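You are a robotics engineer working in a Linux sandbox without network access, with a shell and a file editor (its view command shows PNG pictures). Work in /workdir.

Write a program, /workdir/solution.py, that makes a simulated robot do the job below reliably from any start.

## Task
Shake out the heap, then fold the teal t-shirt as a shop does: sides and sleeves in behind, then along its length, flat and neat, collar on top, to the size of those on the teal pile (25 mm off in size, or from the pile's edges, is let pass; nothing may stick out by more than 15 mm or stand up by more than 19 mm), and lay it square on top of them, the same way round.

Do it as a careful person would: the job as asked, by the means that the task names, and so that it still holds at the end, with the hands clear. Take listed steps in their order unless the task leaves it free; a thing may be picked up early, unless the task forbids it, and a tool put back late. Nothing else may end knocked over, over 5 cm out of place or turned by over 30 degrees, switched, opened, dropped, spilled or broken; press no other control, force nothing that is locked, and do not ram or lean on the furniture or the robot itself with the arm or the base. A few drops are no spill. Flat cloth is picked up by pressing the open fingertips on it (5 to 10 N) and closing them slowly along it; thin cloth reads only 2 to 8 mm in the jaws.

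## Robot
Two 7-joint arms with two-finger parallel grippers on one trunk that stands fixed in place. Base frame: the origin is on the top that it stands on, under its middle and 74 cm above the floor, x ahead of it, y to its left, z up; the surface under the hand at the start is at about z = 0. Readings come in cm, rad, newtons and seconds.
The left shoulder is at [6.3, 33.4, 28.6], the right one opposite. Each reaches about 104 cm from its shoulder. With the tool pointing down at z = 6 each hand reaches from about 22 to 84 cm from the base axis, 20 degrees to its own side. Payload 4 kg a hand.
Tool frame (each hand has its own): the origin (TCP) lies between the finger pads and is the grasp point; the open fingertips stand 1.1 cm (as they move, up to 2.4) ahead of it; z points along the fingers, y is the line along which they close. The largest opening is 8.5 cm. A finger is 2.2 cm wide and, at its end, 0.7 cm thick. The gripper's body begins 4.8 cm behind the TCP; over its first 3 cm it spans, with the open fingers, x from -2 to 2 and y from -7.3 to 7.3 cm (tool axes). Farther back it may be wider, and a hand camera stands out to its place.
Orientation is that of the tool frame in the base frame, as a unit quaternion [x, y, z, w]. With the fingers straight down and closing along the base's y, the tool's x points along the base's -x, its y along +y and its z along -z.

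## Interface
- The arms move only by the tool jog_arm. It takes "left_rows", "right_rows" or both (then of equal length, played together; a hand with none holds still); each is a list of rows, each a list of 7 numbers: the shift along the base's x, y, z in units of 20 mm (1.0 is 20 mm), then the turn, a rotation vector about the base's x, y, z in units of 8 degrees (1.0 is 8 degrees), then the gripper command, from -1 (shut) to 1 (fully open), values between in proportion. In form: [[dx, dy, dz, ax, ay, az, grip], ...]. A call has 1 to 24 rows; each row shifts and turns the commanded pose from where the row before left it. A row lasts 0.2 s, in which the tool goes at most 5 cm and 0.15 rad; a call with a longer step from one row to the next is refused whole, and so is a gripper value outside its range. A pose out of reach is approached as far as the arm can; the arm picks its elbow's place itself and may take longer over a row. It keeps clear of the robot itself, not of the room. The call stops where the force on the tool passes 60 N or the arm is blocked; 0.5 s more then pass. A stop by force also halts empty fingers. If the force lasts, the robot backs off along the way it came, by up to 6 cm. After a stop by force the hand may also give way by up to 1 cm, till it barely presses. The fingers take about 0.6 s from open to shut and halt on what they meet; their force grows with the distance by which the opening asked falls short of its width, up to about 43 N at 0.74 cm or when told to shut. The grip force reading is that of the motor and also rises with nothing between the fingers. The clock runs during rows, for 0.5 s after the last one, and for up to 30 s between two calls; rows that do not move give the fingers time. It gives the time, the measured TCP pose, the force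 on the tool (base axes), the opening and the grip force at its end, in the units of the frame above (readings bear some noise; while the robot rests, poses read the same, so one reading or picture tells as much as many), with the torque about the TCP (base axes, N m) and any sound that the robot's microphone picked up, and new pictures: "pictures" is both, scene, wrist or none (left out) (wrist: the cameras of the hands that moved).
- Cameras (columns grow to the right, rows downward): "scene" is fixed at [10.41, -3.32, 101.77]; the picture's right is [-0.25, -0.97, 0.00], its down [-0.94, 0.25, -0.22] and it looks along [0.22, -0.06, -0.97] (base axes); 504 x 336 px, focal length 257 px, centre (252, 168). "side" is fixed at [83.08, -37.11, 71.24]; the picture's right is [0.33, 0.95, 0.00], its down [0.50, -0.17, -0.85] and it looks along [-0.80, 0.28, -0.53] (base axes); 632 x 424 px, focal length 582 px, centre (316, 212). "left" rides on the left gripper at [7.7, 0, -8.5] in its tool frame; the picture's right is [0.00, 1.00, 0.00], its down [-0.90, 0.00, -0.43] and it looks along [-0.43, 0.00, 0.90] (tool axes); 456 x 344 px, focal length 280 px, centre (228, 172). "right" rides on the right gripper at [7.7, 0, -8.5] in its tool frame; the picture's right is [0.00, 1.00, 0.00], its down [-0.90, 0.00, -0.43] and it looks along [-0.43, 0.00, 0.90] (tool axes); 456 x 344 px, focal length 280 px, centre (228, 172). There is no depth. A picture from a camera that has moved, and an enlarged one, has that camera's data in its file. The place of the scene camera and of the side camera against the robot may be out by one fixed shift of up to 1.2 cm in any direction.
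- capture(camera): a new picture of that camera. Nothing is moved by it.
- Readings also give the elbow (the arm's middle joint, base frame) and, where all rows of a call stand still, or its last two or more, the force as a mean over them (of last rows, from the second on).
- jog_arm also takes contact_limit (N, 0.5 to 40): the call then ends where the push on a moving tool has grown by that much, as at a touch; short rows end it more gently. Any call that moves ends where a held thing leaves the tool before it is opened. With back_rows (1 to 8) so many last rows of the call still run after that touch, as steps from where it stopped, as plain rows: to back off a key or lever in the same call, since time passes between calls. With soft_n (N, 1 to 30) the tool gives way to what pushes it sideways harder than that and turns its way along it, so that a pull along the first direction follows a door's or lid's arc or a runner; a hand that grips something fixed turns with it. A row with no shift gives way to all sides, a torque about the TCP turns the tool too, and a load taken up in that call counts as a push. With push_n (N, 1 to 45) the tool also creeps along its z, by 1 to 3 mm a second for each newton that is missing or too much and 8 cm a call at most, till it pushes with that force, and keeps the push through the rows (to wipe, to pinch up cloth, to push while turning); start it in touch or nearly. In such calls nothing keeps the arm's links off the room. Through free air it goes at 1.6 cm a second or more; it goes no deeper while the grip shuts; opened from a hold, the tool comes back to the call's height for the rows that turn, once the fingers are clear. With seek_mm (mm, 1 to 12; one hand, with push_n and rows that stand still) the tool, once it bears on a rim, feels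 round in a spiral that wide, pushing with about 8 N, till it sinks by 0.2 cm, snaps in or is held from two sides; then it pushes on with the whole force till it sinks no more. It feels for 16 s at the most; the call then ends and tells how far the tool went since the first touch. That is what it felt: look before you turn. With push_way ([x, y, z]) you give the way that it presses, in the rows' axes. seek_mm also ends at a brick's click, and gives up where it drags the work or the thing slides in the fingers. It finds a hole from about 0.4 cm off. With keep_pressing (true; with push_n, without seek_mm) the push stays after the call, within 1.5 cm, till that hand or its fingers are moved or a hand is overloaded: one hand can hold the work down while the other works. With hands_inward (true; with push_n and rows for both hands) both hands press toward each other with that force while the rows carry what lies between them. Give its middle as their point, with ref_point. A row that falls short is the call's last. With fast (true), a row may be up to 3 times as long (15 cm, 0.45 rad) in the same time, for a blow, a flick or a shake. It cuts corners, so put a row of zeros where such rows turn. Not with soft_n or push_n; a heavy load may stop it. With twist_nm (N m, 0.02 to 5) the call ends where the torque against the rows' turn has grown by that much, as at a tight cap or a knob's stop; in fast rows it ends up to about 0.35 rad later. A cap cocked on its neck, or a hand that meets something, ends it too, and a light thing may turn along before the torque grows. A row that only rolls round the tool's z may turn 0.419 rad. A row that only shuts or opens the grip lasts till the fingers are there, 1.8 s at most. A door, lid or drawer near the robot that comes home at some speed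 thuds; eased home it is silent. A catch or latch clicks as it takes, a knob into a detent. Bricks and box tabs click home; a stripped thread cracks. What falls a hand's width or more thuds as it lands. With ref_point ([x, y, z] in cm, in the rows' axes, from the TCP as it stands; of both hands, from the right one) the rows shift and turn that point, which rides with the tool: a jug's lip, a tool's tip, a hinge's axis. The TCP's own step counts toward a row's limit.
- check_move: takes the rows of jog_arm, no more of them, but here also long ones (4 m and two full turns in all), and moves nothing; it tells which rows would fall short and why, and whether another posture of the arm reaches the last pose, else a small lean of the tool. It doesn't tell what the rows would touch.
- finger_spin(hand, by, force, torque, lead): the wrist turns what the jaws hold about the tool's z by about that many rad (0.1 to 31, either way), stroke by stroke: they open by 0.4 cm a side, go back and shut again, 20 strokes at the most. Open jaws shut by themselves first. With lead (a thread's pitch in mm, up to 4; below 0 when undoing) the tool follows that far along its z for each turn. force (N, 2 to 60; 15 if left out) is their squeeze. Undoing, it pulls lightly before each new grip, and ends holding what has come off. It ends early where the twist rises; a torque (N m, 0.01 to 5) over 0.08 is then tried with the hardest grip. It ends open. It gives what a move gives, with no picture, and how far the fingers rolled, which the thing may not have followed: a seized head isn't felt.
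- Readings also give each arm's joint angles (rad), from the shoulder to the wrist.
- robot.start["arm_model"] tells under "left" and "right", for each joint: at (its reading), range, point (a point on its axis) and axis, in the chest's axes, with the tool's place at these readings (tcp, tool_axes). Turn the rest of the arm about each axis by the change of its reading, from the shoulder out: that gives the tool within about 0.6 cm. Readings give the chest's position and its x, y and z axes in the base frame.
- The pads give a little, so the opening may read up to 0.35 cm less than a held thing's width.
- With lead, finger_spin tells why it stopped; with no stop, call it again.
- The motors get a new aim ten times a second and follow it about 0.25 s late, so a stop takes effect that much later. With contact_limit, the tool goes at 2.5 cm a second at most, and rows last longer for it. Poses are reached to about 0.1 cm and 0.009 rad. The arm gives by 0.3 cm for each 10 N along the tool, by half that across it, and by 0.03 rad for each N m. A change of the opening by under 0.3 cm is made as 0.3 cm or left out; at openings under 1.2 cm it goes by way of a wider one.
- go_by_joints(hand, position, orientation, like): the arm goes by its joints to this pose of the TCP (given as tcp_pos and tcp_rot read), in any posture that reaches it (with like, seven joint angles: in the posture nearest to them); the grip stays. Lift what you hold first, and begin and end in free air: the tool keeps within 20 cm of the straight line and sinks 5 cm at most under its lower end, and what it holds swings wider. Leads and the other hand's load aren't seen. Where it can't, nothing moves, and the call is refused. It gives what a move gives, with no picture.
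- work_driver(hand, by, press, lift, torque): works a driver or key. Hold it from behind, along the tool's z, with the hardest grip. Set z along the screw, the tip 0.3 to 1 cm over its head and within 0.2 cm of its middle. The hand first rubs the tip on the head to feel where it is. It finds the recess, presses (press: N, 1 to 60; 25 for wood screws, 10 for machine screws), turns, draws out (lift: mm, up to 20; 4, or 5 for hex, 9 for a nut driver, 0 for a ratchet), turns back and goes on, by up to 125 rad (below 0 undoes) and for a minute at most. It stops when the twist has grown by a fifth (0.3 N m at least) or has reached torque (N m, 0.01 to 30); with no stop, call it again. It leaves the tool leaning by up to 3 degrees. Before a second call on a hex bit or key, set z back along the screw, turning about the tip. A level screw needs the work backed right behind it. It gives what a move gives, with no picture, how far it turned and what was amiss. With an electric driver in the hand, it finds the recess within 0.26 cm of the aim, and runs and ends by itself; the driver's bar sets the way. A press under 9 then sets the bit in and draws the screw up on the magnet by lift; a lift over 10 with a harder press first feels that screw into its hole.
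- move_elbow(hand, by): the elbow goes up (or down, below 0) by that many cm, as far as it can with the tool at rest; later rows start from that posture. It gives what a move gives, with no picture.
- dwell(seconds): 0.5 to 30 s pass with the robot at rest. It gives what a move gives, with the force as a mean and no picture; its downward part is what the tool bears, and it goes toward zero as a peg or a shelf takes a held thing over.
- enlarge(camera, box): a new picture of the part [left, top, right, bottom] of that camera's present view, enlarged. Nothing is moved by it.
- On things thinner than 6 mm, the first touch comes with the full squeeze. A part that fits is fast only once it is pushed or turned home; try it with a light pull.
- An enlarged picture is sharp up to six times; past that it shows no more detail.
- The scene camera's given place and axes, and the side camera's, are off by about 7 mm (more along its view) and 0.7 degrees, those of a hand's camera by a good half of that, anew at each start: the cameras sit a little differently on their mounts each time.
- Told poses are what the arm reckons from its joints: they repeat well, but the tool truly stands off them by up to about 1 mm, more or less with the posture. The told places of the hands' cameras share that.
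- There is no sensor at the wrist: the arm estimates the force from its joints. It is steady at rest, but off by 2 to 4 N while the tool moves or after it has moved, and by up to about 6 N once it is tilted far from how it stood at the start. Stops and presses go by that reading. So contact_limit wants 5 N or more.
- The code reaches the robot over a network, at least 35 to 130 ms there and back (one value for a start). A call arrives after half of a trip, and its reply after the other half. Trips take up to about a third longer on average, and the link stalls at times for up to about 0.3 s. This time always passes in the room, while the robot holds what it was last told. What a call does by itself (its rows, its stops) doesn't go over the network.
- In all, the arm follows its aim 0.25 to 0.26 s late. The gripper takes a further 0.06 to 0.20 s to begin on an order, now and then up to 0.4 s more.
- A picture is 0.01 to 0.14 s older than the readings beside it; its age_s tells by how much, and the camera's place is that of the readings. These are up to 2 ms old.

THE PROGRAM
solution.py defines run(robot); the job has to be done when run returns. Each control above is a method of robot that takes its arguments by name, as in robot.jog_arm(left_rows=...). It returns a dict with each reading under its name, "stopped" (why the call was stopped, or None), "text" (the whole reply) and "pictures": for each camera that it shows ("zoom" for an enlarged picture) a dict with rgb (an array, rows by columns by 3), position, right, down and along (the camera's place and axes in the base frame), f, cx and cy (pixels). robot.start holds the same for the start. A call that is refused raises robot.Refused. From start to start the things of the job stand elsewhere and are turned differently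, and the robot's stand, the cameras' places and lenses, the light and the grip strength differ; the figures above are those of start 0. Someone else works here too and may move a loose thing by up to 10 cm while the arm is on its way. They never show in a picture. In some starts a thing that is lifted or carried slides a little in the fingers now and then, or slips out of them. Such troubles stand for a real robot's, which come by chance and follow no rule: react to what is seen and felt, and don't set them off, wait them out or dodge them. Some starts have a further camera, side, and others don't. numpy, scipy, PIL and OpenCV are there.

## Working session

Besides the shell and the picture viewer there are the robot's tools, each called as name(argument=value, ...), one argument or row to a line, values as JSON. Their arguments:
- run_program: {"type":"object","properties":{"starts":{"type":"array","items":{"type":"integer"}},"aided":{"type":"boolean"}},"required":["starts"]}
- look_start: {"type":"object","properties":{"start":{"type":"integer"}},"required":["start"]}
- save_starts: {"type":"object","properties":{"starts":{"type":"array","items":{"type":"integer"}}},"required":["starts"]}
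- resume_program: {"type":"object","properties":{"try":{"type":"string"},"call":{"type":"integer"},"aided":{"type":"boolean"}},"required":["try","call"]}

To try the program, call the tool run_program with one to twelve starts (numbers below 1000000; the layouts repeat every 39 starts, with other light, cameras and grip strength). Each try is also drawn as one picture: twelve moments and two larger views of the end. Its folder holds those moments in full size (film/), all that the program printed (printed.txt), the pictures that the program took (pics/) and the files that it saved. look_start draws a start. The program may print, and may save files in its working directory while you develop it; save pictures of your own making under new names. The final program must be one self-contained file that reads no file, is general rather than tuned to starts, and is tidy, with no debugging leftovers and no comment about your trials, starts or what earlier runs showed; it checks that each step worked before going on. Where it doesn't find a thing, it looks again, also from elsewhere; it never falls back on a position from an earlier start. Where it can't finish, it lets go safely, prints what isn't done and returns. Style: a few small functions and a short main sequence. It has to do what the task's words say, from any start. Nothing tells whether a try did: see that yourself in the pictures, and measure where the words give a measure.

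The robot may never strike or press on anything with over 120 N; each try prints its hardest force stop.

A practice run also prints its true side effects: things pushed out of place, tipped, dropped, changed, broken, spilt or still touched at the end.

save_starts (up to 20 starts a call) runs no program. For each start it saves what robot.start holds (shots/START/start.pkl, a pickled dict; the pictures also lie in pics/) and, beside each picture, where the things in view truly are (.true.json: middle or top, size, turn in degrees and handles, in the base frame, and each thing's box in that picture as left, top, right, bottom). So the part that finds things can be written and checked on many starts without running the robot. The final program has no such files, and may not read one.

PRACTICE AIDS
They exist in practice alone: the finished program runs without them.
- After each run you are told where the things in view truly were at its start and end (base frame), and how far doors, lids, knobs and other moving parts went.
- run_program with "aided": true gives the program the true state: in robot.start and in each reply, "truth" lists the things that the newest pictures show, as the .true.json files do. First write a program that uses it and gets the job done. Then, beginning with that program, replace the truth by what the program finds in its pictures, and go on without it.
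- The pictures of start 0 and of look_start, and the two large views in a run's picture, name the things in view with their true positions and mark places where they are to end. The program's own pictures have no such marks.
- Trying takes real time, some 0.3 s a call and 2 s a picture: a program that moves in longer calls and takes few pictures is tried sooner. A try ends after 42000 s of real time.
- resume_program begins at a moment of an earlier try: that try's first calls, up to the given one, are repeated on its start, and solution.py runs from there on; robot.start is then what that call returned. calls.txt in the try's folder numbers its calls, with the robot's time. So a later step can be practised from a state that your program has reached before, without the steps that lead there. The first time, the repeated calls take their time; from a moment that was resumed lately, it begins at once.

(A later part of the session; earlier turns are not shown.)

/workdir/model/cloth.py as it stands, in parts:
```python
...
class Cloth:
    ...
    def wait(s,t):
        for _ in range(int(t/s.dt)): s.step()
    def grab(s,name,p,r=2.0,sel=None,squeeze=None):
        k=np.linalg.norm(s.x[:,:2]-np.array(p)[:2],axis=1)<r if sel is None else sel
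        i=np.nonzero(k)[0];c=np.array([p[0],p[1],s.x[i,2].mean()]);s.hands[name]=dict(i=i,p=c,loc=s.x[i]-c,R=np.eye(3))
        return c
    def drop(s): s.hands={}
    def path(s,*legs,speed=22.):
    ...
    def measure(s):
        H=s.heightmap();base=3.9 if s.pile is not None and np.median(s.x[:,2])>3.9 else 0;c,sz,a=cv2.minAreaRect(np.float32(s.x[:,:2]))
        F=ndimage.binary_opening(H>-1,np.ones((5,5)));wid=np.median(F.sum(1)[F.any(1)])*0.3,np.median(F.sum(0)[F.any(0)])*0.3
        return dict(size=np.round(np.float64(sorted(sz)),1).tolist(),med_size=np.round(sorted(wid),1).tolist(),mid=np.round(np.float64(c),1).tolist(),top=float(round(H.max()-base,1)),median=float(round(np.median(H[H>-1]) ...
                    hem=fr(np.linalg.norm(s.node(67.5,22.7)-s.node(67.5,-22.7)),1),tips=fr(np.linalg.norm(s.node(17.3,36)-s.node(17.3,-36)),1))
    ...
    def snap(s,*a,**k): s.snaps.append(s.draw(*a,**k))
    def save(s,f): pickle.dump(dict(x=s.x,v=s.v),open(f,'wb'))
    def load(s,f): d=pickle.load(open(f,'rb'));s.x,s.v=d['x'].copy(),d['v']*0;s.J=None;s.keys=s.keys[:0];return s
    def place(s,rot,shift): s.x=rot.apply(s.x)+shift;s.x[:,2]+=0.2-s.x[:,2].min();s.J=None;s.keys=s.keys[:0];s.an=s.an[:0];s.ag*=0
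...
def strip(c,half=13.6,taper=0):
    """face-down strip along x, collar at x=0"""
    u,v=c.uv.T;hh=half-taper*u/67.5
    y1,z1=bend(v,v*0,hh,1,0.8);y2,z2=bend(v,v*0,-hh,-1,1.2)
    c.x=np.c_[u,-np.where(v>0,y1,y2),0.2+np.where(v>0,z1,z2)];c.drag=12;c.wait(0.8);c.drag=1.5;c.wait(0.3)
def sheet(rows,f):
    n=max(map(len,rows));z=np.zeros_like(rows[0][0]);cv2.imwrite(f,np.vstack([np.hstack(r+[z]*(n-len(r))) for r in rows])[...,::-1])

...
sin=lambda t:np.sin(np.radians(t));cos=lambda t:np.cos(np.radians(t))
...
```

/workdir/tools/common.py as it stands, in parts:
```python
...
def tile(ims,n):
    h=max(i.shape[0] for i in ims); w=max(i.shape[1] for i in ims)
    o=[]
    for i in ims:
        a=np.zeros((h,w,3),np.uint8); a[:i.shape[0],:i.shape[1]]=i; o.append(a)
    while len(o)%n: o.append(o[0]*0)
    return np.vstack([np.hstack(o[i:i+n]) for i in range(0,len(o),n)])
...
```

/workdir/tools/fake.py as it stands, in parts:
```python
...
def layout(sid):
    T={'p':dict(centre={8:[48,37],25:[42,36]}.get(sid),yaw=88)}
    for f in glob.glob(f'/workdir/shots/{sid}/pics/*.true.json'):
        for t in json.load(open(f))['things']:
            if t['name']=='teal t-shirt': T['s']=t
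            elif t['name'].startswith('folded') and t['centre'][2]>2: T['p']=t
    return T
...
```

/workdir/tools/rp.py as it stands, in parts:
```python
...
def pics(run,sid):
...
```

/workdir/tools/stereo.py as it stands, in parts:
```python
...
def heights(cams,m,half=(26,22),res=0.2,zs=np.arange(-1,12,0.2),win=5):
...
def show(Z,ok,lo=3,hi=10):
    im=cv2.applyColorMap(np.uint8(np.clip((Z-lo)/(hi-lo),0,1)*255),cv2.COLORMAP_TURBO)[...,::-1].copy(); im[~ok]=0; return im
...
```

View /tmp/a.png

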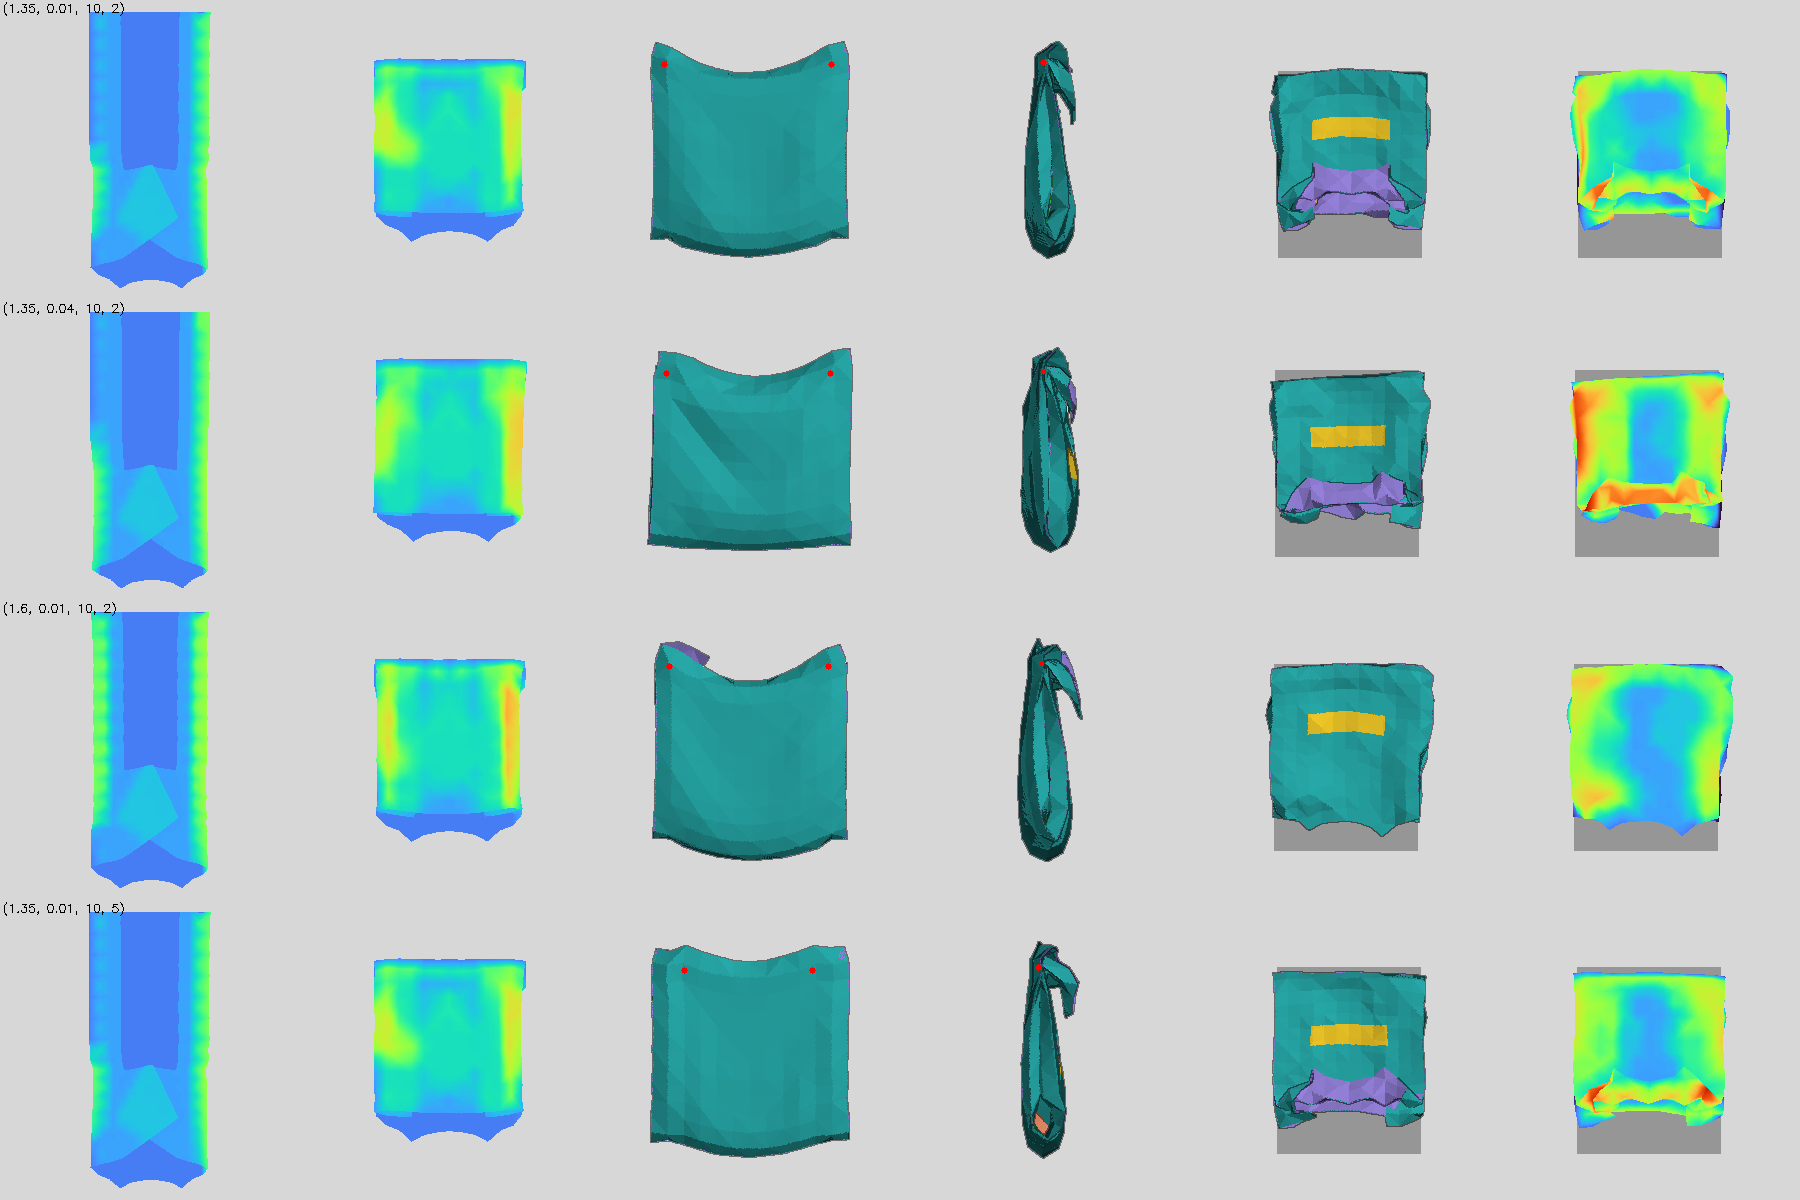

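```bash
cd /workdir/model && cat > t3.py <<'EOF'
from cloth import *
c=Cloth(lb=1.5,shear=0.02);strip(c,13.2);c.save('down.pkl');c.place(X(180),[0,0,0]);c.wait(1);c.save('up.pkl');print(c.measure())
def one(a):
    name,mut,deep,legs=a;c=Cloth(lb=1.5,shear=0.02,mut=mut).load('up.pkl');w=14-deep
    for k,s in (('l',1),('r',-1)): c.grab(k,[36.5,s*w],sel=(abs(c.x[:,0]-36.5)<1.5)&(c.x[:,1]*s>w-1.5)&(c.x[:,1]*s<w+3))
    both=lambda x,z:{'l':([x,w,z],),'r':([x,-w,z],)}
    for i,l in enumerate(legs):
        c.path(both(*l),speed=18)
        if i in (0,1,2): c.snap(-70,15,title=name if i==0 else '')
    c.drop();c.wait(0.8);c.snap(180,span=55);c.snap(180,height=True,span=55);c.snap(180,-90,span=55)
    print(name,c.measure(),flush=True);return c.snaps
E=[('h15',0.35,3,[(30,15),(50,15),(72,13),(85,3)]),
   ('h21',0.35,3,[(30,21),(48,21),(64,17),(78,3)]),
   ('h27',0.35,3,[(30,27),(42,27),(56,18),(68,3)]),
   ('h15 mu.6',0.6,3,[(30,15),(50,15),(72,13),(85,3)])]
sheet(Pool(2).map(one,E),'/tmp/a.png')
EOF
time python t3.py
```

```text
{'size': [27.5, 67.6], 'med_size': [27.3, 65.7], 'mid': [33.8, -0.2], 'top': 2.5, 'median': 0.6, 'hem': 12.3, 'tips': 14.7}
h21 {'size': [30.9, 37.7], 'med_size': [30.3, 36.0], 'mid': [59.8, 0.1], 'top': 3.8, 'median': 1.4, 'hem': 14.5, 'tips': 13.6}
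h15 {'size': [30.3, 37.3], 'med_size': [29.1, 35.7], 'mid': [66.8, 0.2], 'top': 4.2, 'median': 1.2, 'hem': 13.9, 'tips': 14.9}
h27 {'size': [37.1, 37.4], 'med_size': [30.6, 35.4], 'mid': [49.8, 0.7], 'top': 5.1, 'median': 1.3, 'hem': 14.6, 'tips': 1.3}
h15 mu.6 {'size': [31.0, 36.4], 'med_size': [29.7, 34.2], 'mid': [66.2, -0.4], 'top': 3.8, 'median': 1.5, 'hem': 13.2, 'tips': 15.0}
real	0m15.934s
user	0m27.918s
sys	0m0.200s
```

View /tmp/a.png

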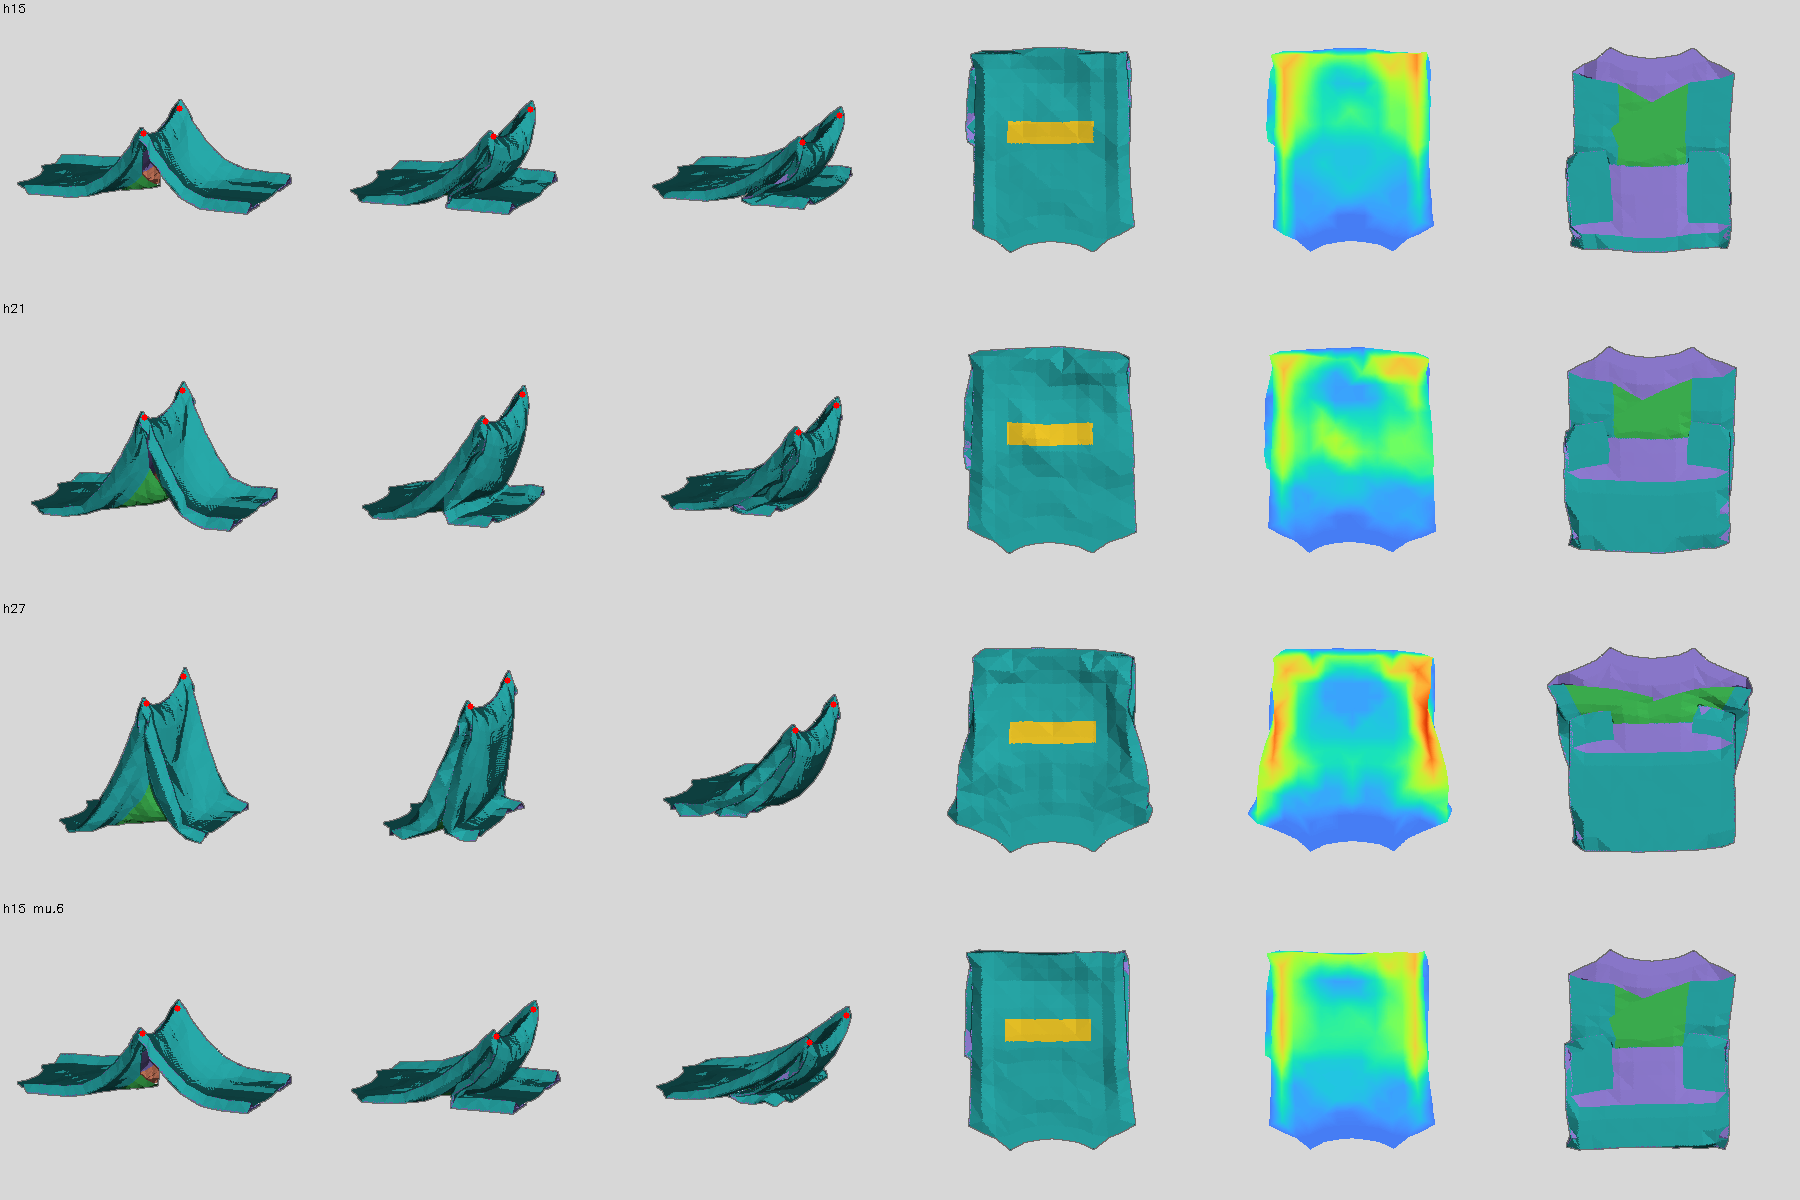

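```bash
cd /workdir/model && cat > t4.py <<'EOF'
from cloth import *
import sys
def one(a):
    u0,w,yaw,inn=a;c=Cloth(lb=1.5,shear=0.02).load('up.pkl')
    for k,s in (('l',1),('r',-1)): c.grab(k,[u0,s*w],2.0)
    def both(x,z,f=1): return {k:([x,s*(w-inn*f),z],Z(s*yaw*f)) for k,s in (('l',1),('r',-1))}
    hang=67.5-u0;rest=37.2-u0
    c.path(both(14,22),both(20,48),both(22,hang+8));c.wait(1);c.snap(180,20,title=str(a));m1=c.measure()
    c.pile=[31,0];top=3.9
    c.path(both(23,top+hang),both(33,top+hang-7),both(52.6,top+rest+3),speed=18)
    c.path(*[both(49.6-r*cos(t),top+1.8+r*sin(t),t/75) for t,r in ((75,rest-2),(55,rest-3),(35,rest-2.5),(15,rest-.5),(1,rest))],speed=18)
    c.drop();c.wait(0.7);c.snap(180,span=50);c.snap(180,height=True,span=50)
    print(a,m1['hem'],c.measure(),flush=True);return c.snaps
r=Pool(2).map(one,[(7,12,0,0),(7,9.5,0,0),(7,7.5,0,0),(9,6,0,0),(12,4,0,0),(12,8,0,0),(7,11,45,1),(7,11,-45,1),(7,9,45,1.5),(7,9,-45,1.5)])
sheet([r[i]+r[i+1] for i in range(0,len(r),2)],'/tmp/a.png')
EOF
time python t4.py
```

```text
(7, 12, 0, 0) 31.3 {'size': [36.7, 42.9], 'med_size': [35.7, 42.6], 'mid': [31.6, -0.0], 'top': 2.9, 'median': 0.8, 'hem': 39.3, 'tips': 4.6}
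(7, 7.5, 0, 0) 10.5 {'size': [28.0, 37.4], 'med_size': [27.6, 35.7], 'mid': [32.4, -0.6], 'top': 5.1, 'median': 2.1, 'hem': 13.3, 'tips': 17.7}
(7, 9.5, 0, 0) 14.2 {'size': [35.8, 37.1], 'med_size': [33.9, 36.3], 'mid': [33.4, 2.2], 'top': 4.3, 'median': 1.8, 'hem': 29.0, 'tips': 9.6}
(9, 6, 0, 0) 6.4 {'size': [28.9, 36.7], 'med_size': [26.4, 34.5], 'mid': [33.2, -2.3], 'top': 4.5, 'median': 2.6, 'hem': 9.8, 'tips': 13.7}
(12, 4, 0, 0) 5.5 {'size': [25.1, 32.4], 'med_size': [22.0, 28.8], 'mid': [35.1, -2.3], 'top': 7.0, 'median': 3.3, 'hem': 8.7, 'tips': 7.3}
(7, 11, 45, 1) 28.0 {'size': [38.0, 42.9], 'med_size': [36.0, 42.6], 'mid': [30.4, -0.0], 'top': 2.7, 'median': 0.7, 'hem': 38.8, 'tips': 7.4}
(12, 8, 0, 0) 12.8 {'size': [31.0, 35.9], 'med_size': [30.9, 33.8], 'mid': [33.2, -0.6], 'top': 5.7, 'median': 2.0, 'hem': 18.4, 'tips': 13.6}
(7, 11, -45, 1) 29.3 {'size': [36.9, 43.2], 'med_size': [34.5, 39.3], 'mid': [30.9, -0.1], 'top': 4.4, 'median': 0.9, 'hem': 29.0, 'tips': 6.5}
(7, 9, 45, 1.5) 11.7 {'size': [29.3, 37.2], 'med_size': [27.9, 36.0], 'mid': [32.1, 0.3], 'top': 4.6, 'median': 1.9, 'hem': 15.5, 'tips': 21.7}
(7, 9, -45, 1.5) 13.5 {'size': [35.9, 37.3], 'med_size': [32.2, 35.4], 'mid': [31.1, 3.8], 'top': 4.6, 'median': 2.1, 'hem': 21.2, 'tips': 14.2}
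real	1m4.825s
user	1m47.201s
sys	0m0.401s
```

View /tmp/a.png

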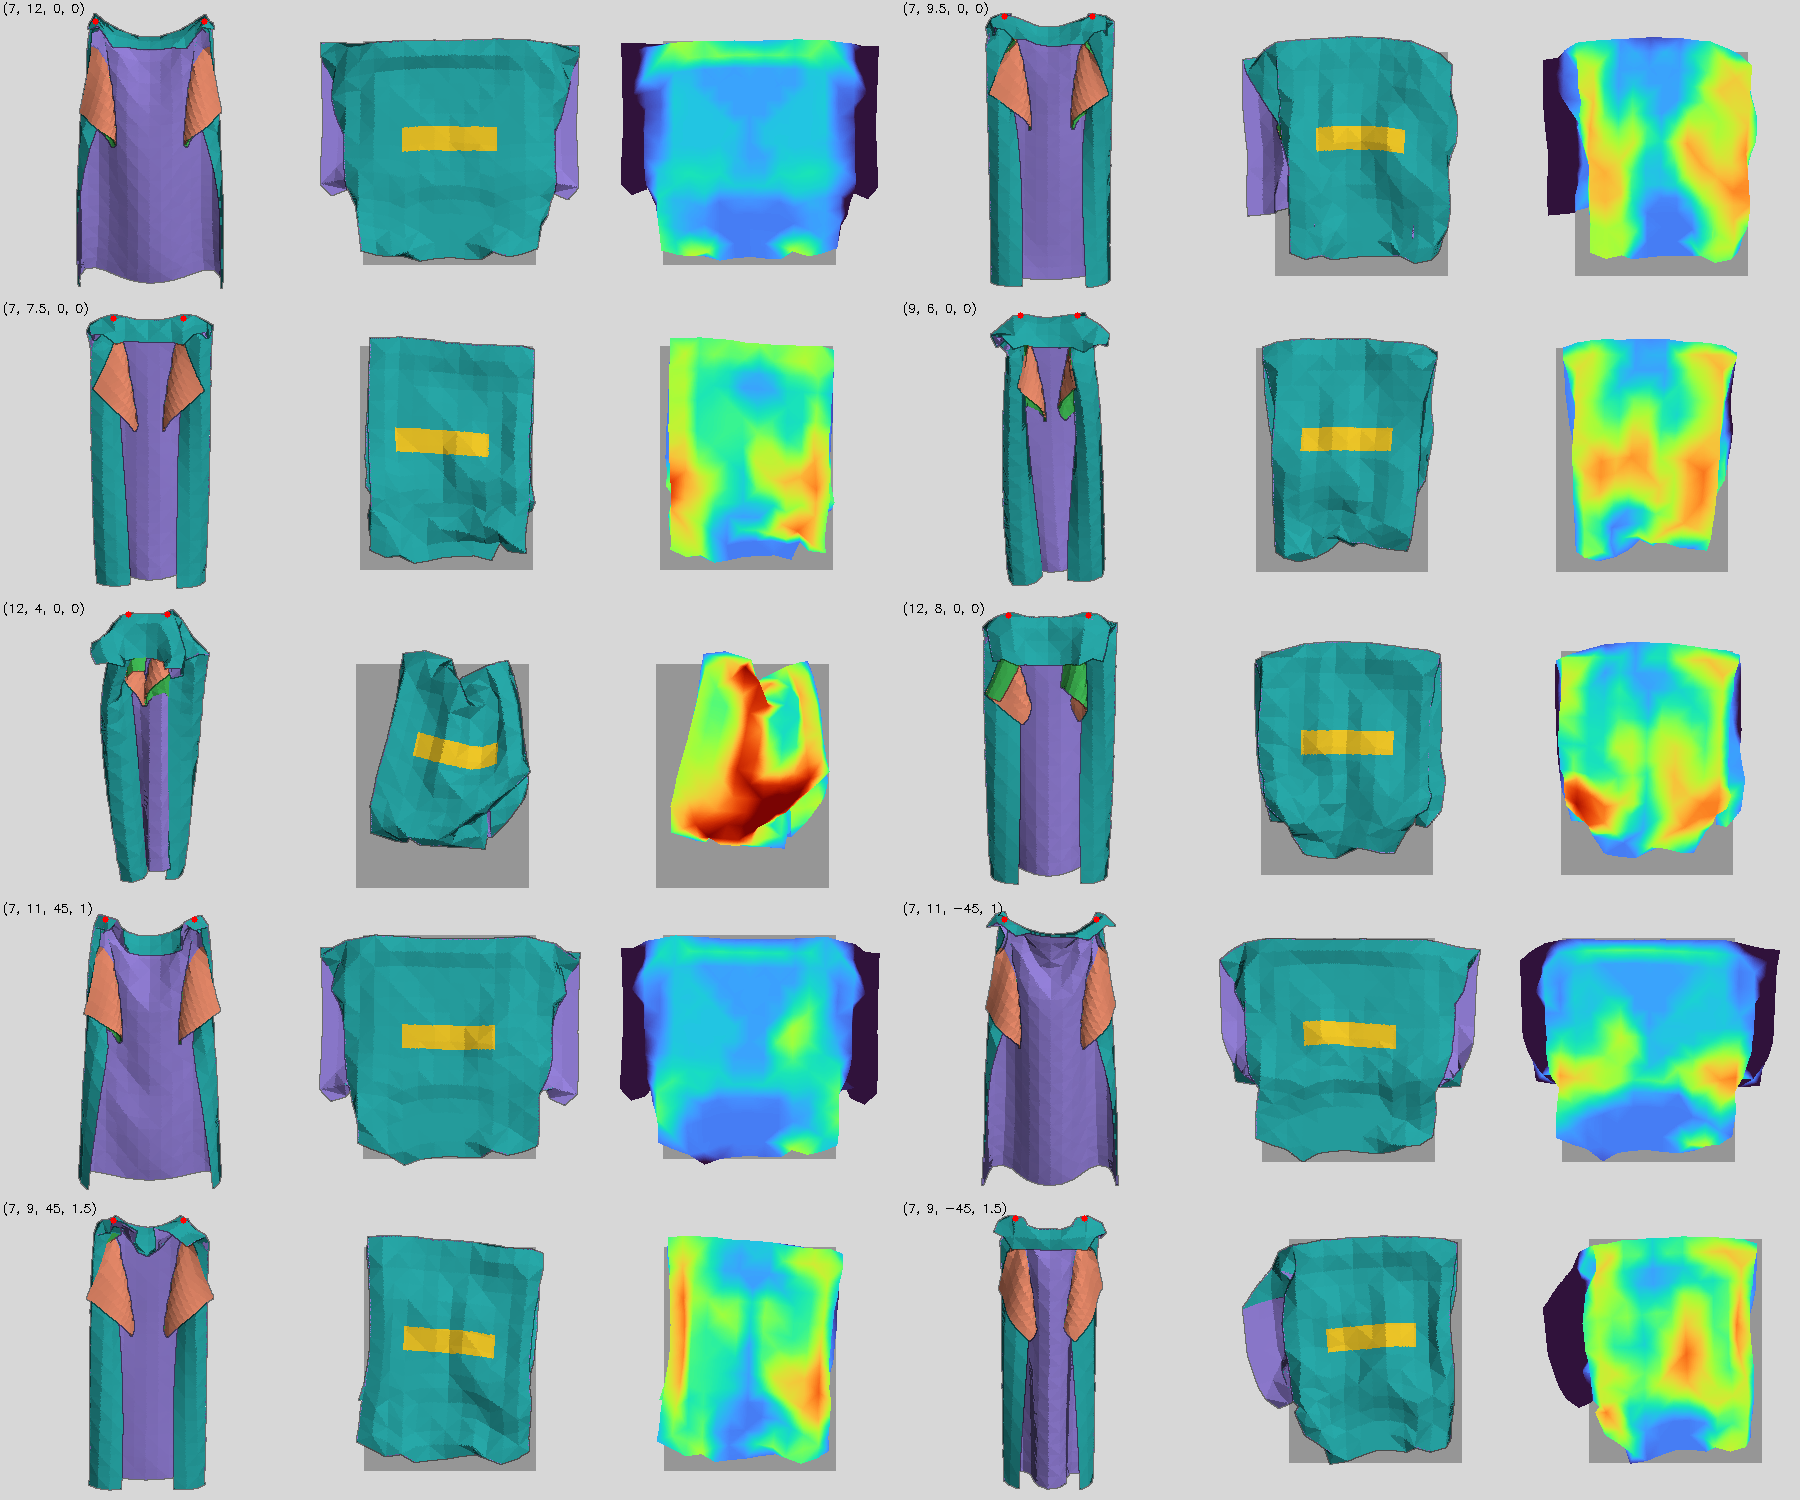

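```bash
cd /workdir; cat > /tmp/s2.py <<'EOF'
import sys; sys.path.insert(0,'/workdir/tools')
from stereo import *
import rp
ims=[]
for sid in (0,13):
    P={t:(load(f),tr) for t,f,tr in rp.pics(8,sid)}
    Zs=[]
    for tag in ('end','post'):
        cams=[P[tag+'0_left'][0],P[tag+'1_left'][0]]; m=[cams[0]['position'][0]+4,cams[0]['position'][1]]
        Z,ok,q=heights(cams,m,zs=np.arange(2,11,0.1),win=3.5); print(sid,np.percentile(Z[ok],[5,25,50,75,95,99]).round(1),P[tag+'0_left'][1]['top'])
        ims+= [show(Z,ok)]; Zs.append(Z)
    ims.append(show(Zs[1]-Zs[0],ok,-1,1))
save('/tmp/a.png',cv2.resize(tile(ims,6),None,fx=1.3,fy=1.3))
EOF
python /tmp/s2.py; grep -n "after" runs/008_start13/log.txt | cut -c1-220 | sed -n 7,14p;  grep -n "fold_length" runs/008_start13/log.txt | cut -c1-220
```

```text
0 [4.3 5.  6.4 7.5 8.8 9.3] 9.3
0 [4.3 4.9 6.3 7.3 8.5 9.4] 9.0
13 [4.7 5.3 6.3 7.6 9.1 9.7] 9.1
13 [4.  4.6 5.5 6.6 8.4 9. ] 9.0
123:115 after/move t=251.5 real=2680 | [37.87, 32.63, 18.07] F[1.8, 0.5, 1.6] w3.0/0.1 | [40.22, 9.41, 18.01] F[0.2, -0.3, 0.2] w3.0/0.0 
124:116 after/move t=252.9 real=2686 | [37.66, 32.72, 7.94] F[-1.1, 1.4, 1.1] w3.0/0.0 | [40.38, 9.51, 8.01] F[-0.2, 1.3, 1.3] w3.0/0.1 
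125:117 after t=254.2 real=2704 | [37.62, 32.74, 7.2] F[1.3, 0.6, 2.0] w3.0/0.1 | [40.34, 9.42, 6.93] F[0.8, 0.3, 1.9] w3.0/0.1 
126:118 after/move t=256.0 real=2722 | [37.72, 32.72, 14.22] F[0.6, 0.7, 0.7] w3.0/0.1 | [40.38, 9.43, 13.76] F[-0.7, 0.5, 0.2] w3.0/0.0 
127:119 after/move t=257.4 real=2730 | [42.6, 33.21, 8.01] F[1.5, 0.7, 1.1] w3.0/0.1 | [45.23, 9.97, 8.03] F[0.2, 0.7, 2.0] w3.0/0.0 
128:120 after t=258.8 real=2753 | [42.62, 33.22, 7.34] F[1.4, 3.1, 3.2] w3.0/0.2 | [45.27, 9.98, 7.5] F[0.0, 0.8, 2.6] w3.04/0.6 
129:121 after/move t=259.8 real=2766 | [42.57, 33.23, 14.35] F[2.2, 2.1, 0.2] w3.0/0.1 | [45.22, 9.9, 14.33] F[-0.1, 0.1, -1.0] w3.0/0.0 
130:122 after/move t=261.0 real=2770 | [42.59, 33.23, 24.35] F[1.9, 1.7, 0.7] w3.0/0.0 | [45.23, 9.89, 24.37] F[-0.3, -0.5, -0.1] w3.0/0.1 
94:86 fold_length/pinch/move t=196.4 real=2140 | [53.68, -9.35, 10.34] F[1.8, 0.5, 2.1] w5.04/0.0 | [30.2, -8.69, 10.19] F[1.1, 1.6, -1.1] w5.0/0.0 
95:87 fold_length/pinch/move t=198.4 real=2152 | [53.57, -9.12, 3.41] F[3.2, 0.2, 1.7] w5.04/0.1 | [30.2, -8.53, 3.31] F[-0.3, 1.3, -0.7] w5.0/0.1 
96:88 fold_length/pinch t=207.0 real=2307 | [53.43, -9.26, 2.65] F[-0.1, -1.0, 6.8] w0.68/4.1 | [30.4, -8.46, 2.96] F[3.0, -0.1, 6.3] w0.72/5.5 
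97:89 fold_length/pinch/set_grip t=208.0 real=2327 | [53.43, -9.26, 2.65] F[-0.3, -0.7, 6.9] w0.68/5.5 | [30.4, -8.46, 2.96] F[3.1, -0.3, 6.1] w0.72/5.2 
98:90 fold_length/move t=212.9 real=2402 | [46.9, -1.37, 69.99] F[2.6, -0.2, 0.5] w0.4/35.9 | [41.01, -24.33, 70.17] F[-0.4, 0.3, -1.7] w0.32/35.3 
101:93 fold_length/move t=218.4 real=2471 | [39.74, 32.88, 69.08] F[1.6, -1.1, -0.2] w0.4/36.0 | [42.25, 9.41, 69.03] F[-1.5, 1.1, -0.4] w0.32/35.9 
104:96 fold_length/move t=222.6 real=2526 | [69.83, 36.31, 37.75] F[1.1, 0.1, 1.8] w0.4/36.0 | [72.42, 12.89, 37.67] F[-1.9, 1.3, 0.4] w0.32/36.0 
107:99 fold_length/move t=227.2 real=2598 | [35.65, 32.41, 7.35] F[2.2, -2.3, 4.6] w0.4/35.7 | [38.4, 9.21, 7.47] F[0.3, 3.1, 3.8] w0.28/35.8 
110:102 fold_length/release/set_grip t=230.2 real=2642 | [35.61, 32.37, 7.43] F[0.8, 0.2, 0.2] w2.52/0.0 | [38.4, 9.39, 7.64] F[-0.3, 0.3, 0.3] w2.48/0.1 
111:103 fold_length/release/move t=231.9 real=2663 | [35.4, 35.98, 13.2] F[0.8, 2.0, 0.8] w2.52/0.1 | [38.83, 5.64, 13.17] F[-0.8, 1.0, -0.8] w2.48/0.1 
112:104 fold_length/release/move t=233.3 real=2667 | [35.25, 35.91, 23.42] F[1.4, 0.9, -0.7] w2.52/0.1 | [38.75, 5.93, 23.64] F[1.0, 0.8, -1.5] w2.48/0.1 
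```

View /tmp/a.png

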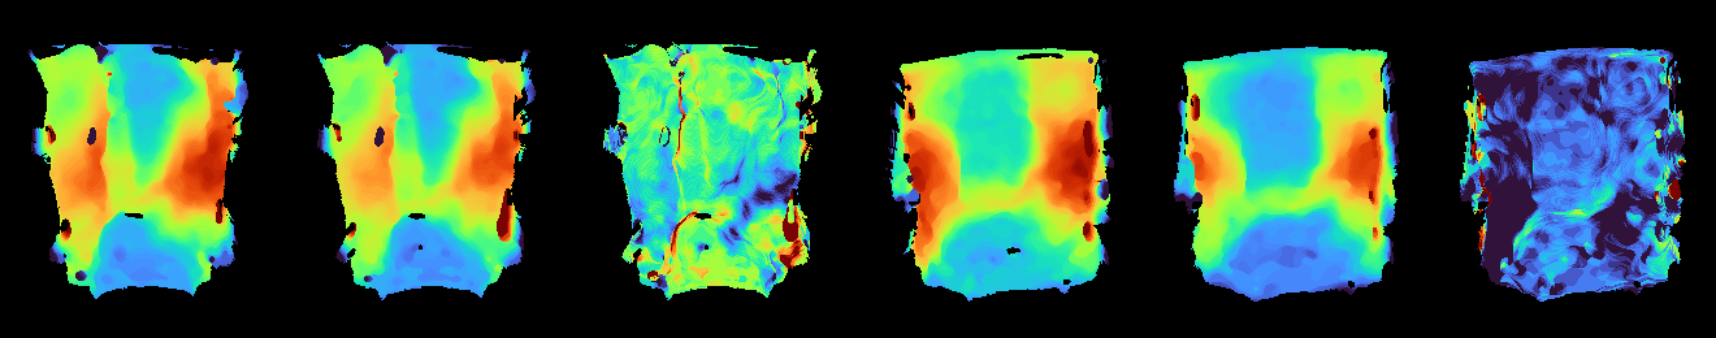

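```bash
cd /workdir; sed -n 76,88p runs/008_start30/calls.txt | cut -c1-420; cat tools/fake.py; python - <<'EOF'
import pickle,json,glob
for i in range(39):
    s=pickle.load(open(f'/workdir/shots/{i}/start.pkl','rb'))
    T={}
    for f in glob.glob(f'/workdir/shots/{i}/pics/*.true.json'):
        d=json.load(open(f)); d=d if isinstance(d,list) else d.get('things',d)
        for t in d: T[t['name']]=t
    P=max((t for t in T.values() if t['name'].startswith('folded')),key=lambda t:t['centre'][2]); H=T['teal t-shirt']
    print(i,[round(c) for c in P['centre'][:2]],round(P['yaw']-90),[round(c) for c in H['centre'][:2]],end=' | ')
EOF
```

```text
76 188.4 s jog_arm
77 188.4 s capture
78 188.5 s capture
79 190.3 s jog_arm
80 190.4 s capture
81 190.5 s capture
82 191.4 s jog_arm
83 191.5 s capture
84 191.6 s capture
85 192.6 s jog_arm
86 194.3 s jog_arm
87 194.4 s capture
88 194.6 s capture
"""kinematic dry run with schematic pictures: checks that code runs, poses have margin and arms keep apart"""
import sys,pickle,numpy as np,os,json,glob,cv2
sys.path.insert(0,'/workdir/tools'); from common import project
from scipy.spatial.transform import Rotation as Rot
os.makedirs('/tmp/dry',exist_ok=True)
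src=open('/workdir/solution.py').read()
LIM = np.array([3.05, 2.19, 3.05, 2.53, 3.05, 2.04, 3.05])
def layout(sid):
    T={'p':dict(centre={8:[48,37],25:[42,36]}.get(sid),yaw=88)}
    for f in glob.glob(f'/workdir/shots/{sid}/pics/*.true.json'):
        for t in json.load(open(f))['things']:
            if t['name']=='teal t-shirt': T['s']=t
            elif t['name'].startswith('folded') and t['centre'][2]>2: T['p']=t
    return T
def balls(h,p,R):
    q=G['posture'](h,p,R); s=G['SIDE'][h]; M=R.as_matrix(); p=np.array(p); S=np.array([6,33*s,28.57]); az=-s*q[0]
    E=S+42.08*np.array([np.sin(q[1])*np.cos(az),np.sin(q[1])*np.sin(az),np.cos(q[1])]); W=p-30.95*M[:,2]
    o=[(a+(b-a)*t,r) for a,b,r in ((S*[1,1,0],S,4.6),(S,E,5.5),(E,W,4.8),(W,p-8*M[:,2],4.6)) for t in np.linspace(0,1,10)]
    o+=[(p+M@[7.7,0,-9.5],3),(p,1.5),(p+M@[0,4.5,-6],2.5),(p+M@[0,-4.5,-6],2.5)]
    return np.array([x[0] for x in o]),np.array([x[1] for x in o])
def stack():
    fr,st=sys._getframe(1),[]
    while fr: st.append(fr.f_code.co_name); fr=fr.f_back
    return st
TOP=[(2,-9.7),(0,-7.7),(1.7,-4.5),(2.2,0),(1.7,4.5),(0,7.7),(2,9.7)]
HALF=[(6.8,20.8),(17.3,36),(29.8,29.6),(28.4,24.3),(67.5,22.7)]
MIR=lambda l:[(u,-v) for u,v in l[::-1]]
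class R:
    dry=1
    class Refused(Exception): pass
    def __init__(s,sid):
        s.start=pickle.load(open(f'/workdir/shots/{sid}/start.pkl','rb')); s.s=dict(s.start); s.t=0; s.bad={}; T=layout(sid)
        s.p=np.array(T['p']['centre'][:2]); s.yaw=T['p']['yaw']-90; s.far=57+5*np.ceil((s.p[0]-37.5)/5)
        s.heap=np.array(T['s']['centre'][:2]); s.tip=np.array(T['s']['own_corners'][2][:2]); s.rel={}; s.stage='heap'
    def out(s): s.s=dict(s.s,t=round(s.t,1)); return s.s
    def flag(s,k,v,info):
        st=stack(); i=max(i for i,x in enumerate(st) if x in('do_job',)); k=('/'.join(st[i-1:i-3:-1]),k)
        if k not in s.bad or v<s.bad[k][0]: s.bad[k]=(round(float(v),2),info)
    def chk(s):
        B={}
        for h in ('left','right'):
            p,R=s.s[h+'_tcp_pos'],Rot.from_quat(s.s[h+'_tcp_rot']); q=G['posture'](h,p,R); m=min((LIM-abs(q)).min(),q[3]-0.3); s.s[h+'_joint angles']=q.tolist()
            if s.t>7 and not m>0.03: s.flag('lim '+h,m if m==m else -9,(np.round(p).tolist(),np.round(q,1).tolist()))
            B[h]=balls(h,p,R); c,r=B[h]; g=(np.hypot(c[:,0],c[:,1])-r-np.where(c[:,2]<8,7,3)).min()
            if s.t>7 and g<3: s.flag('pole '+h,g,np.round(p).tolist())
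            g=(c[30:41,2]-r[30:41]).min()
            if g<1: s.flag('table '+h,g,np.round(p).tolist())
        g=(np.linalg.norm(B['left'][0][:,None]-B['right'][0],axis=2)-B['left'][1][:,None]-B['right'][1]); ij=np.unravel_index(g.argmin(),g.shape); g=g.min()
        if g<3 and s.t>7: s.flag('arms',g,[np.round(s.s[h+'_tcp_pos']).tolist() for h in B]+[int(i) for i in ij])
    def go_by_joints(s,hand,position,orientation,like=None):
        s.s=dict(s.s); s.s[hand+'_tcp_pos']=position; s.s[hand+'_tcp_rot']=orientation; s.t+=4; s.chk(); return s.out()
    def jog_arm(s,**k):
        s.s=dict(s.s); n=max(len(k.get(h+'_rows') or []) for h in ('left','right')); assert 0<n<=24
        if 'contact_limit' in k: n=n*5//9
        for i in range(n):
            for h in ('left','right'):
                rows=k.get(h+'_rows')
                if not rows: continue
                r=np.array(rows[i]); f=3 if k.get('fast') else 1
                assert np.linalg.norm(r[:3])*2<=5*f and np.radians(np.linalg.norm(r[3:6])*8)<=0.15*f and -1<=r[6]<=1,r
                s.s[h+'_tcp_pos']=(np.array(s.s[h+'_tcp_pos'])+2*r[:3]).round(3).tolist()
                s.s[h+'_tcp_rot']=(Rot.from_rotvec(np.radians(8*r[3:6]))*Rot.from_quat(s.s[h+'_tcp_rot'])).as_quat().tolist()
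                if s.s[h+'_width']<=0.4 and r[6]>-0.9:
                    st=stack(); p=np.array(s.s[h+'_tcp_pos'][:2])
                    for name in ('lift_heap','lay_diagonal','spread','fold_sides','fold_length'):
                        if name in st: s.stage=name; s.rel[h]=p; break
                s.s[h+'_width']=max(0.4,(r[6]+1)*4.25)
            s.chk()
        s.t+=0.5+0.2*n; return s.out()
    def capture(s,camera):
        if camera not in('left','right'): return dict(s.out(),pictures={camera:None})
        R_=Rot.from_quat(s.s[camera+'_tcp_rot']); p=np.array(s.s[camera+'_tcp_pos'])
        c=dict(position=p+R_.apply([7.7,0,-8.5]),right=R_.apply([0,1,0]),down=R_.apply([-0.9023,0,-0.4311]),along=R_.apply([-0.4311,0,0.9023]),f=280,cx=228,cy=172)
        im=np.full((344,456,3),(70,55,30),np.uint8); way=G['way']; TEAL=(40,125,130); YEL=(220,190,70)
        def poly(P,col):
            P=np.array(P,float); P=np.concatenate([a+(b-a)*np.linspace(0,1,20)[:,None] for a,b in zip(P,np.roll(P,-1,0))]); P=P[(P-c['position'])@c['along']>2]
            if len(P)>2: cv2.fillPoly(im,[np.int32(np.clip(project(c,P),-4000,4000)*8-4)],col,shift=3)
        def shirt(O,h,out,z):
            f=lambda l:[np.r_[O[:2],z]+u*way(h)+v*way(h+90) for u,v in l]
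            poly(f(out),TEAL); poly(f([(24,-8),(28.5,-8),(28.5,8),(24,8)]),YEL)
        poly([(-10,s.p[1]-97,0),(s.far,s.p[1]-97,0),(s.far,s.p[1]+25,0),(-10,s.p[1]+25,0)],(190,190,180))
        shirt(s.p-18.6*way(s.yaw)[:2],s.yaw,TOP+[(4,14.3),(37.2,14.3),(37.2,-14.3),(4,-14.3)],3.9)
        L=np.array(s.s['left_tcp_pos'])
        if 'catch_lowest' in stack(): poly([L,L+[9,0,-40],L+[6,0,-62],L+[1,0,-76],L+[-8,0,-55],L+[-7,0,-30]],TEAL)
        elif s.stage in('heap','lift_heap'):
            tip,m=(s.tip,s.heap) if s.stage=='heap' else (s.rel['right']+[-1,2],s.rel['right']+[12,-22])
            a=G['bearing'](tip-m); poly([np.r_[tip,0]]+[np.r_[m,0]+11*way(a+t) for t in range(30,340,20)],TEAL)
        elif s.stage=='lay_diagonal': shirt(s.rel['left']+[-21,-10.5],-39,TOP+HALF+MIR(HALF),0.3)
        elif s.stage=='spread': shirt(s.rel['left']+[20,8],-92,TOP+HALF+[(67.5,-22.7),(6.8,-21)],0.3)
        elif s.stage=='fold_sides': shirt(s.rel['left']+[-11.5,6],-90,TOP+[(4,13.7),(67.5,13.7),(67.5,-13.7),(4,-13.7)],0.3)
        return dict(s.out(),pictures={camera:dict(c,rgb=im)})
    def dwell(s,seconds): s.t+=seconds; return s.out()
os.chdir('/tmp/dry')
for sid in map(int,sys.argv[1:]):
    open('log.txt','w'); G={}; exec(src,G); r=R(sid); G['run'](r); print('start',sid,'time',round(r.t),r.stage)
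    for k,v in r.bad.items(): print('   ',k,v)
0 [35, 25] -3 [18, -12] | 1 [49, 31] -4 [26, -4] | 2 [45, 40] 1 [21, 6] | 3 [47, 41] -7 [27, 5] | 4 [45, 30] -2 [29, -6] | 5 [47, 40] 1 [36, 4] | 6 [50, 40] -1 [25, 5] | 7 [43, 30] 3 [21, -4] | Traceback (most recent call last):
  File "<stdin>", line 8, in <module>
ValueError: max() iterable argument is empty
```

```bash
cd /workdir; python - <<'EOF'
import pickle,json,glob,sys,numpy as np
sys.argv=['x']; exec(open('tools/fake.py').read())
for i in range(39):
    s=pickle.load(open(f'/workdir/shots/{i}/start.pkl','rb')); T=layout(i); c=s['pictures']['scene']
    print(i,'pile',[round(x) for x in T['p']['centre'][:2]],round(T['p']['yaw']-90),'heap',[round(x) for x in T['s']['centre'][:2]],'cam',np.round(c['position']).astype(int).tolist(),'S' if 'side' in s['pictures'] else '-',end=' | ' if i%2==0 else '\n')
EOF
python tools/rp.py /tmp/a.png 4 1 raw 8 8,19,25,6 'find_pile'; python - <<'EOF'
import cv2,numpy as np,glob
ims=[cv2.resize(cv2.imread(sorted(glob.glob(f'/workdir/runs/008_start{s}/film/*'))[k]),(456,344)) for s,k in((30,0),(30,9),(7,0),(7,9))]
a=cv2.imread('/tmp/a.png'); cv2.imwrite('/tmp/a.png',np.vstack([a,np.hstack(ims)]))
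EOF
```

```text
0 pile [37, 24] 0 heap [18, -12] cam [10, -3, 102] S | 1 pile [50, 30] -1 heap [26, -4] cam [17, 10, 92] S
2 pile [46, 40] 4 heap [21, 6] cam [6, 6, 92] S | 3 pile [49, 40] -4 heap [27, 5] cam [14, 12, 96] S
4 pile [46, 30] 0 heap [29, -6] cam [26, 4, 96] S | 5 pile [48, 40] 4 heap [36, 4] cam [12, -10, 93] S
6 pile [52, 40] 1 heap [25, 5] cam [3, 16, 95] S | 7 pile [44, 30] 6 heap [21, -4] cam [8, 14, 93] S
8 pile [48, 37] -2 heap [58, -12] cam [55, -14, 86] S | 9 pile [45, 25] 6 heap [25, -10] cam [0, -8, 92] S
10 pile [42, 20] 2 heap [24, -16] cam [17, -30, 104] S | 11 pile [51, 22] 6 heap [58, -27] cam [66, -32, 89] S
12 pile [40, 30] 3 heap [26, -6] cam [13, -25, 90] S | 13 pile [50, 22] 7 heap [53, -29] cam [48, -25, 93] S
14 pile [49, 23] 1 heap [53, -29] cam [64, -30, 89] S | 15 pile [47, 34] 1 heap [26, 0] cam [15, -14, 88] S
16 pile [52, 30] 1 heap [32, -6] cam [1, 1, 92] S | 17 pile [49, 29] -6 heap [30, -5] cam [18, 1, 95] S
18 pile [49, 20] 0 heap [28, -16] cam [48, -7, 96] S | 19 pile [41, 40] 3 heap [17, 4] cam [5, 32, 97] S
20 pile [46, 25] 1 heap [22, -11] cam [-9, -15, 125] S | 21 pile [39, 20] -4 heap [22, -16] cam [7, -22, 100] S
22 pile [40, 20] 0 heap [23, -16] cam [-17, -37, 131] S | 23 pile [50, 20] 2 heap [35, -16] cam [3, -18, 93] S
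24 pile [45, 24] -3 heap [27, -12] cam [-1, 1, 91] S | 25 pile [42, 36] -2 heap [48, -14] cam [17, -12, 90] S
26 pile [51, 39] -1 heap [26, 5] cam [-2, 13, 89] S | 27 pile [41, 20] 3 heap [19, -16] cam [-20, -31, 128] S
28 pile [47, 24] 1 heap [24, -10] cam [-2, -7, 91] S | 29 pile [45, 25] 5 heap [29, -11] cam [2, -8, 92] S
30 pile [48, 30] -9 heap [28, -6] cam [11, 1, 91] S | 31 pile [41, 25] 2 heap [17, -10] cam [11, -3, 97] S
32 pile [47, 30] 1 heap [22, -6] cam [10, -14, 94] S | 33 pile [40, 29] -1 heap [20, -5] cam [4, -15, 96] S
34 pile [49, 20] -2 heap [30, -15] cam [-8, -38, 127] S | 35 pile [47, 24] 1 heap [28, -11] cam [11, -24, 100] S
36 pile [52, 20] 2 heap [29, -16] cam [1, -9, 91] S | 37 pile [42, 30] 1 heap [22, -6] cam [3, -1, 94] S
38 pile [49, 19] -6 heap [32, -16] cam [-10, -14, 127] S | 
```

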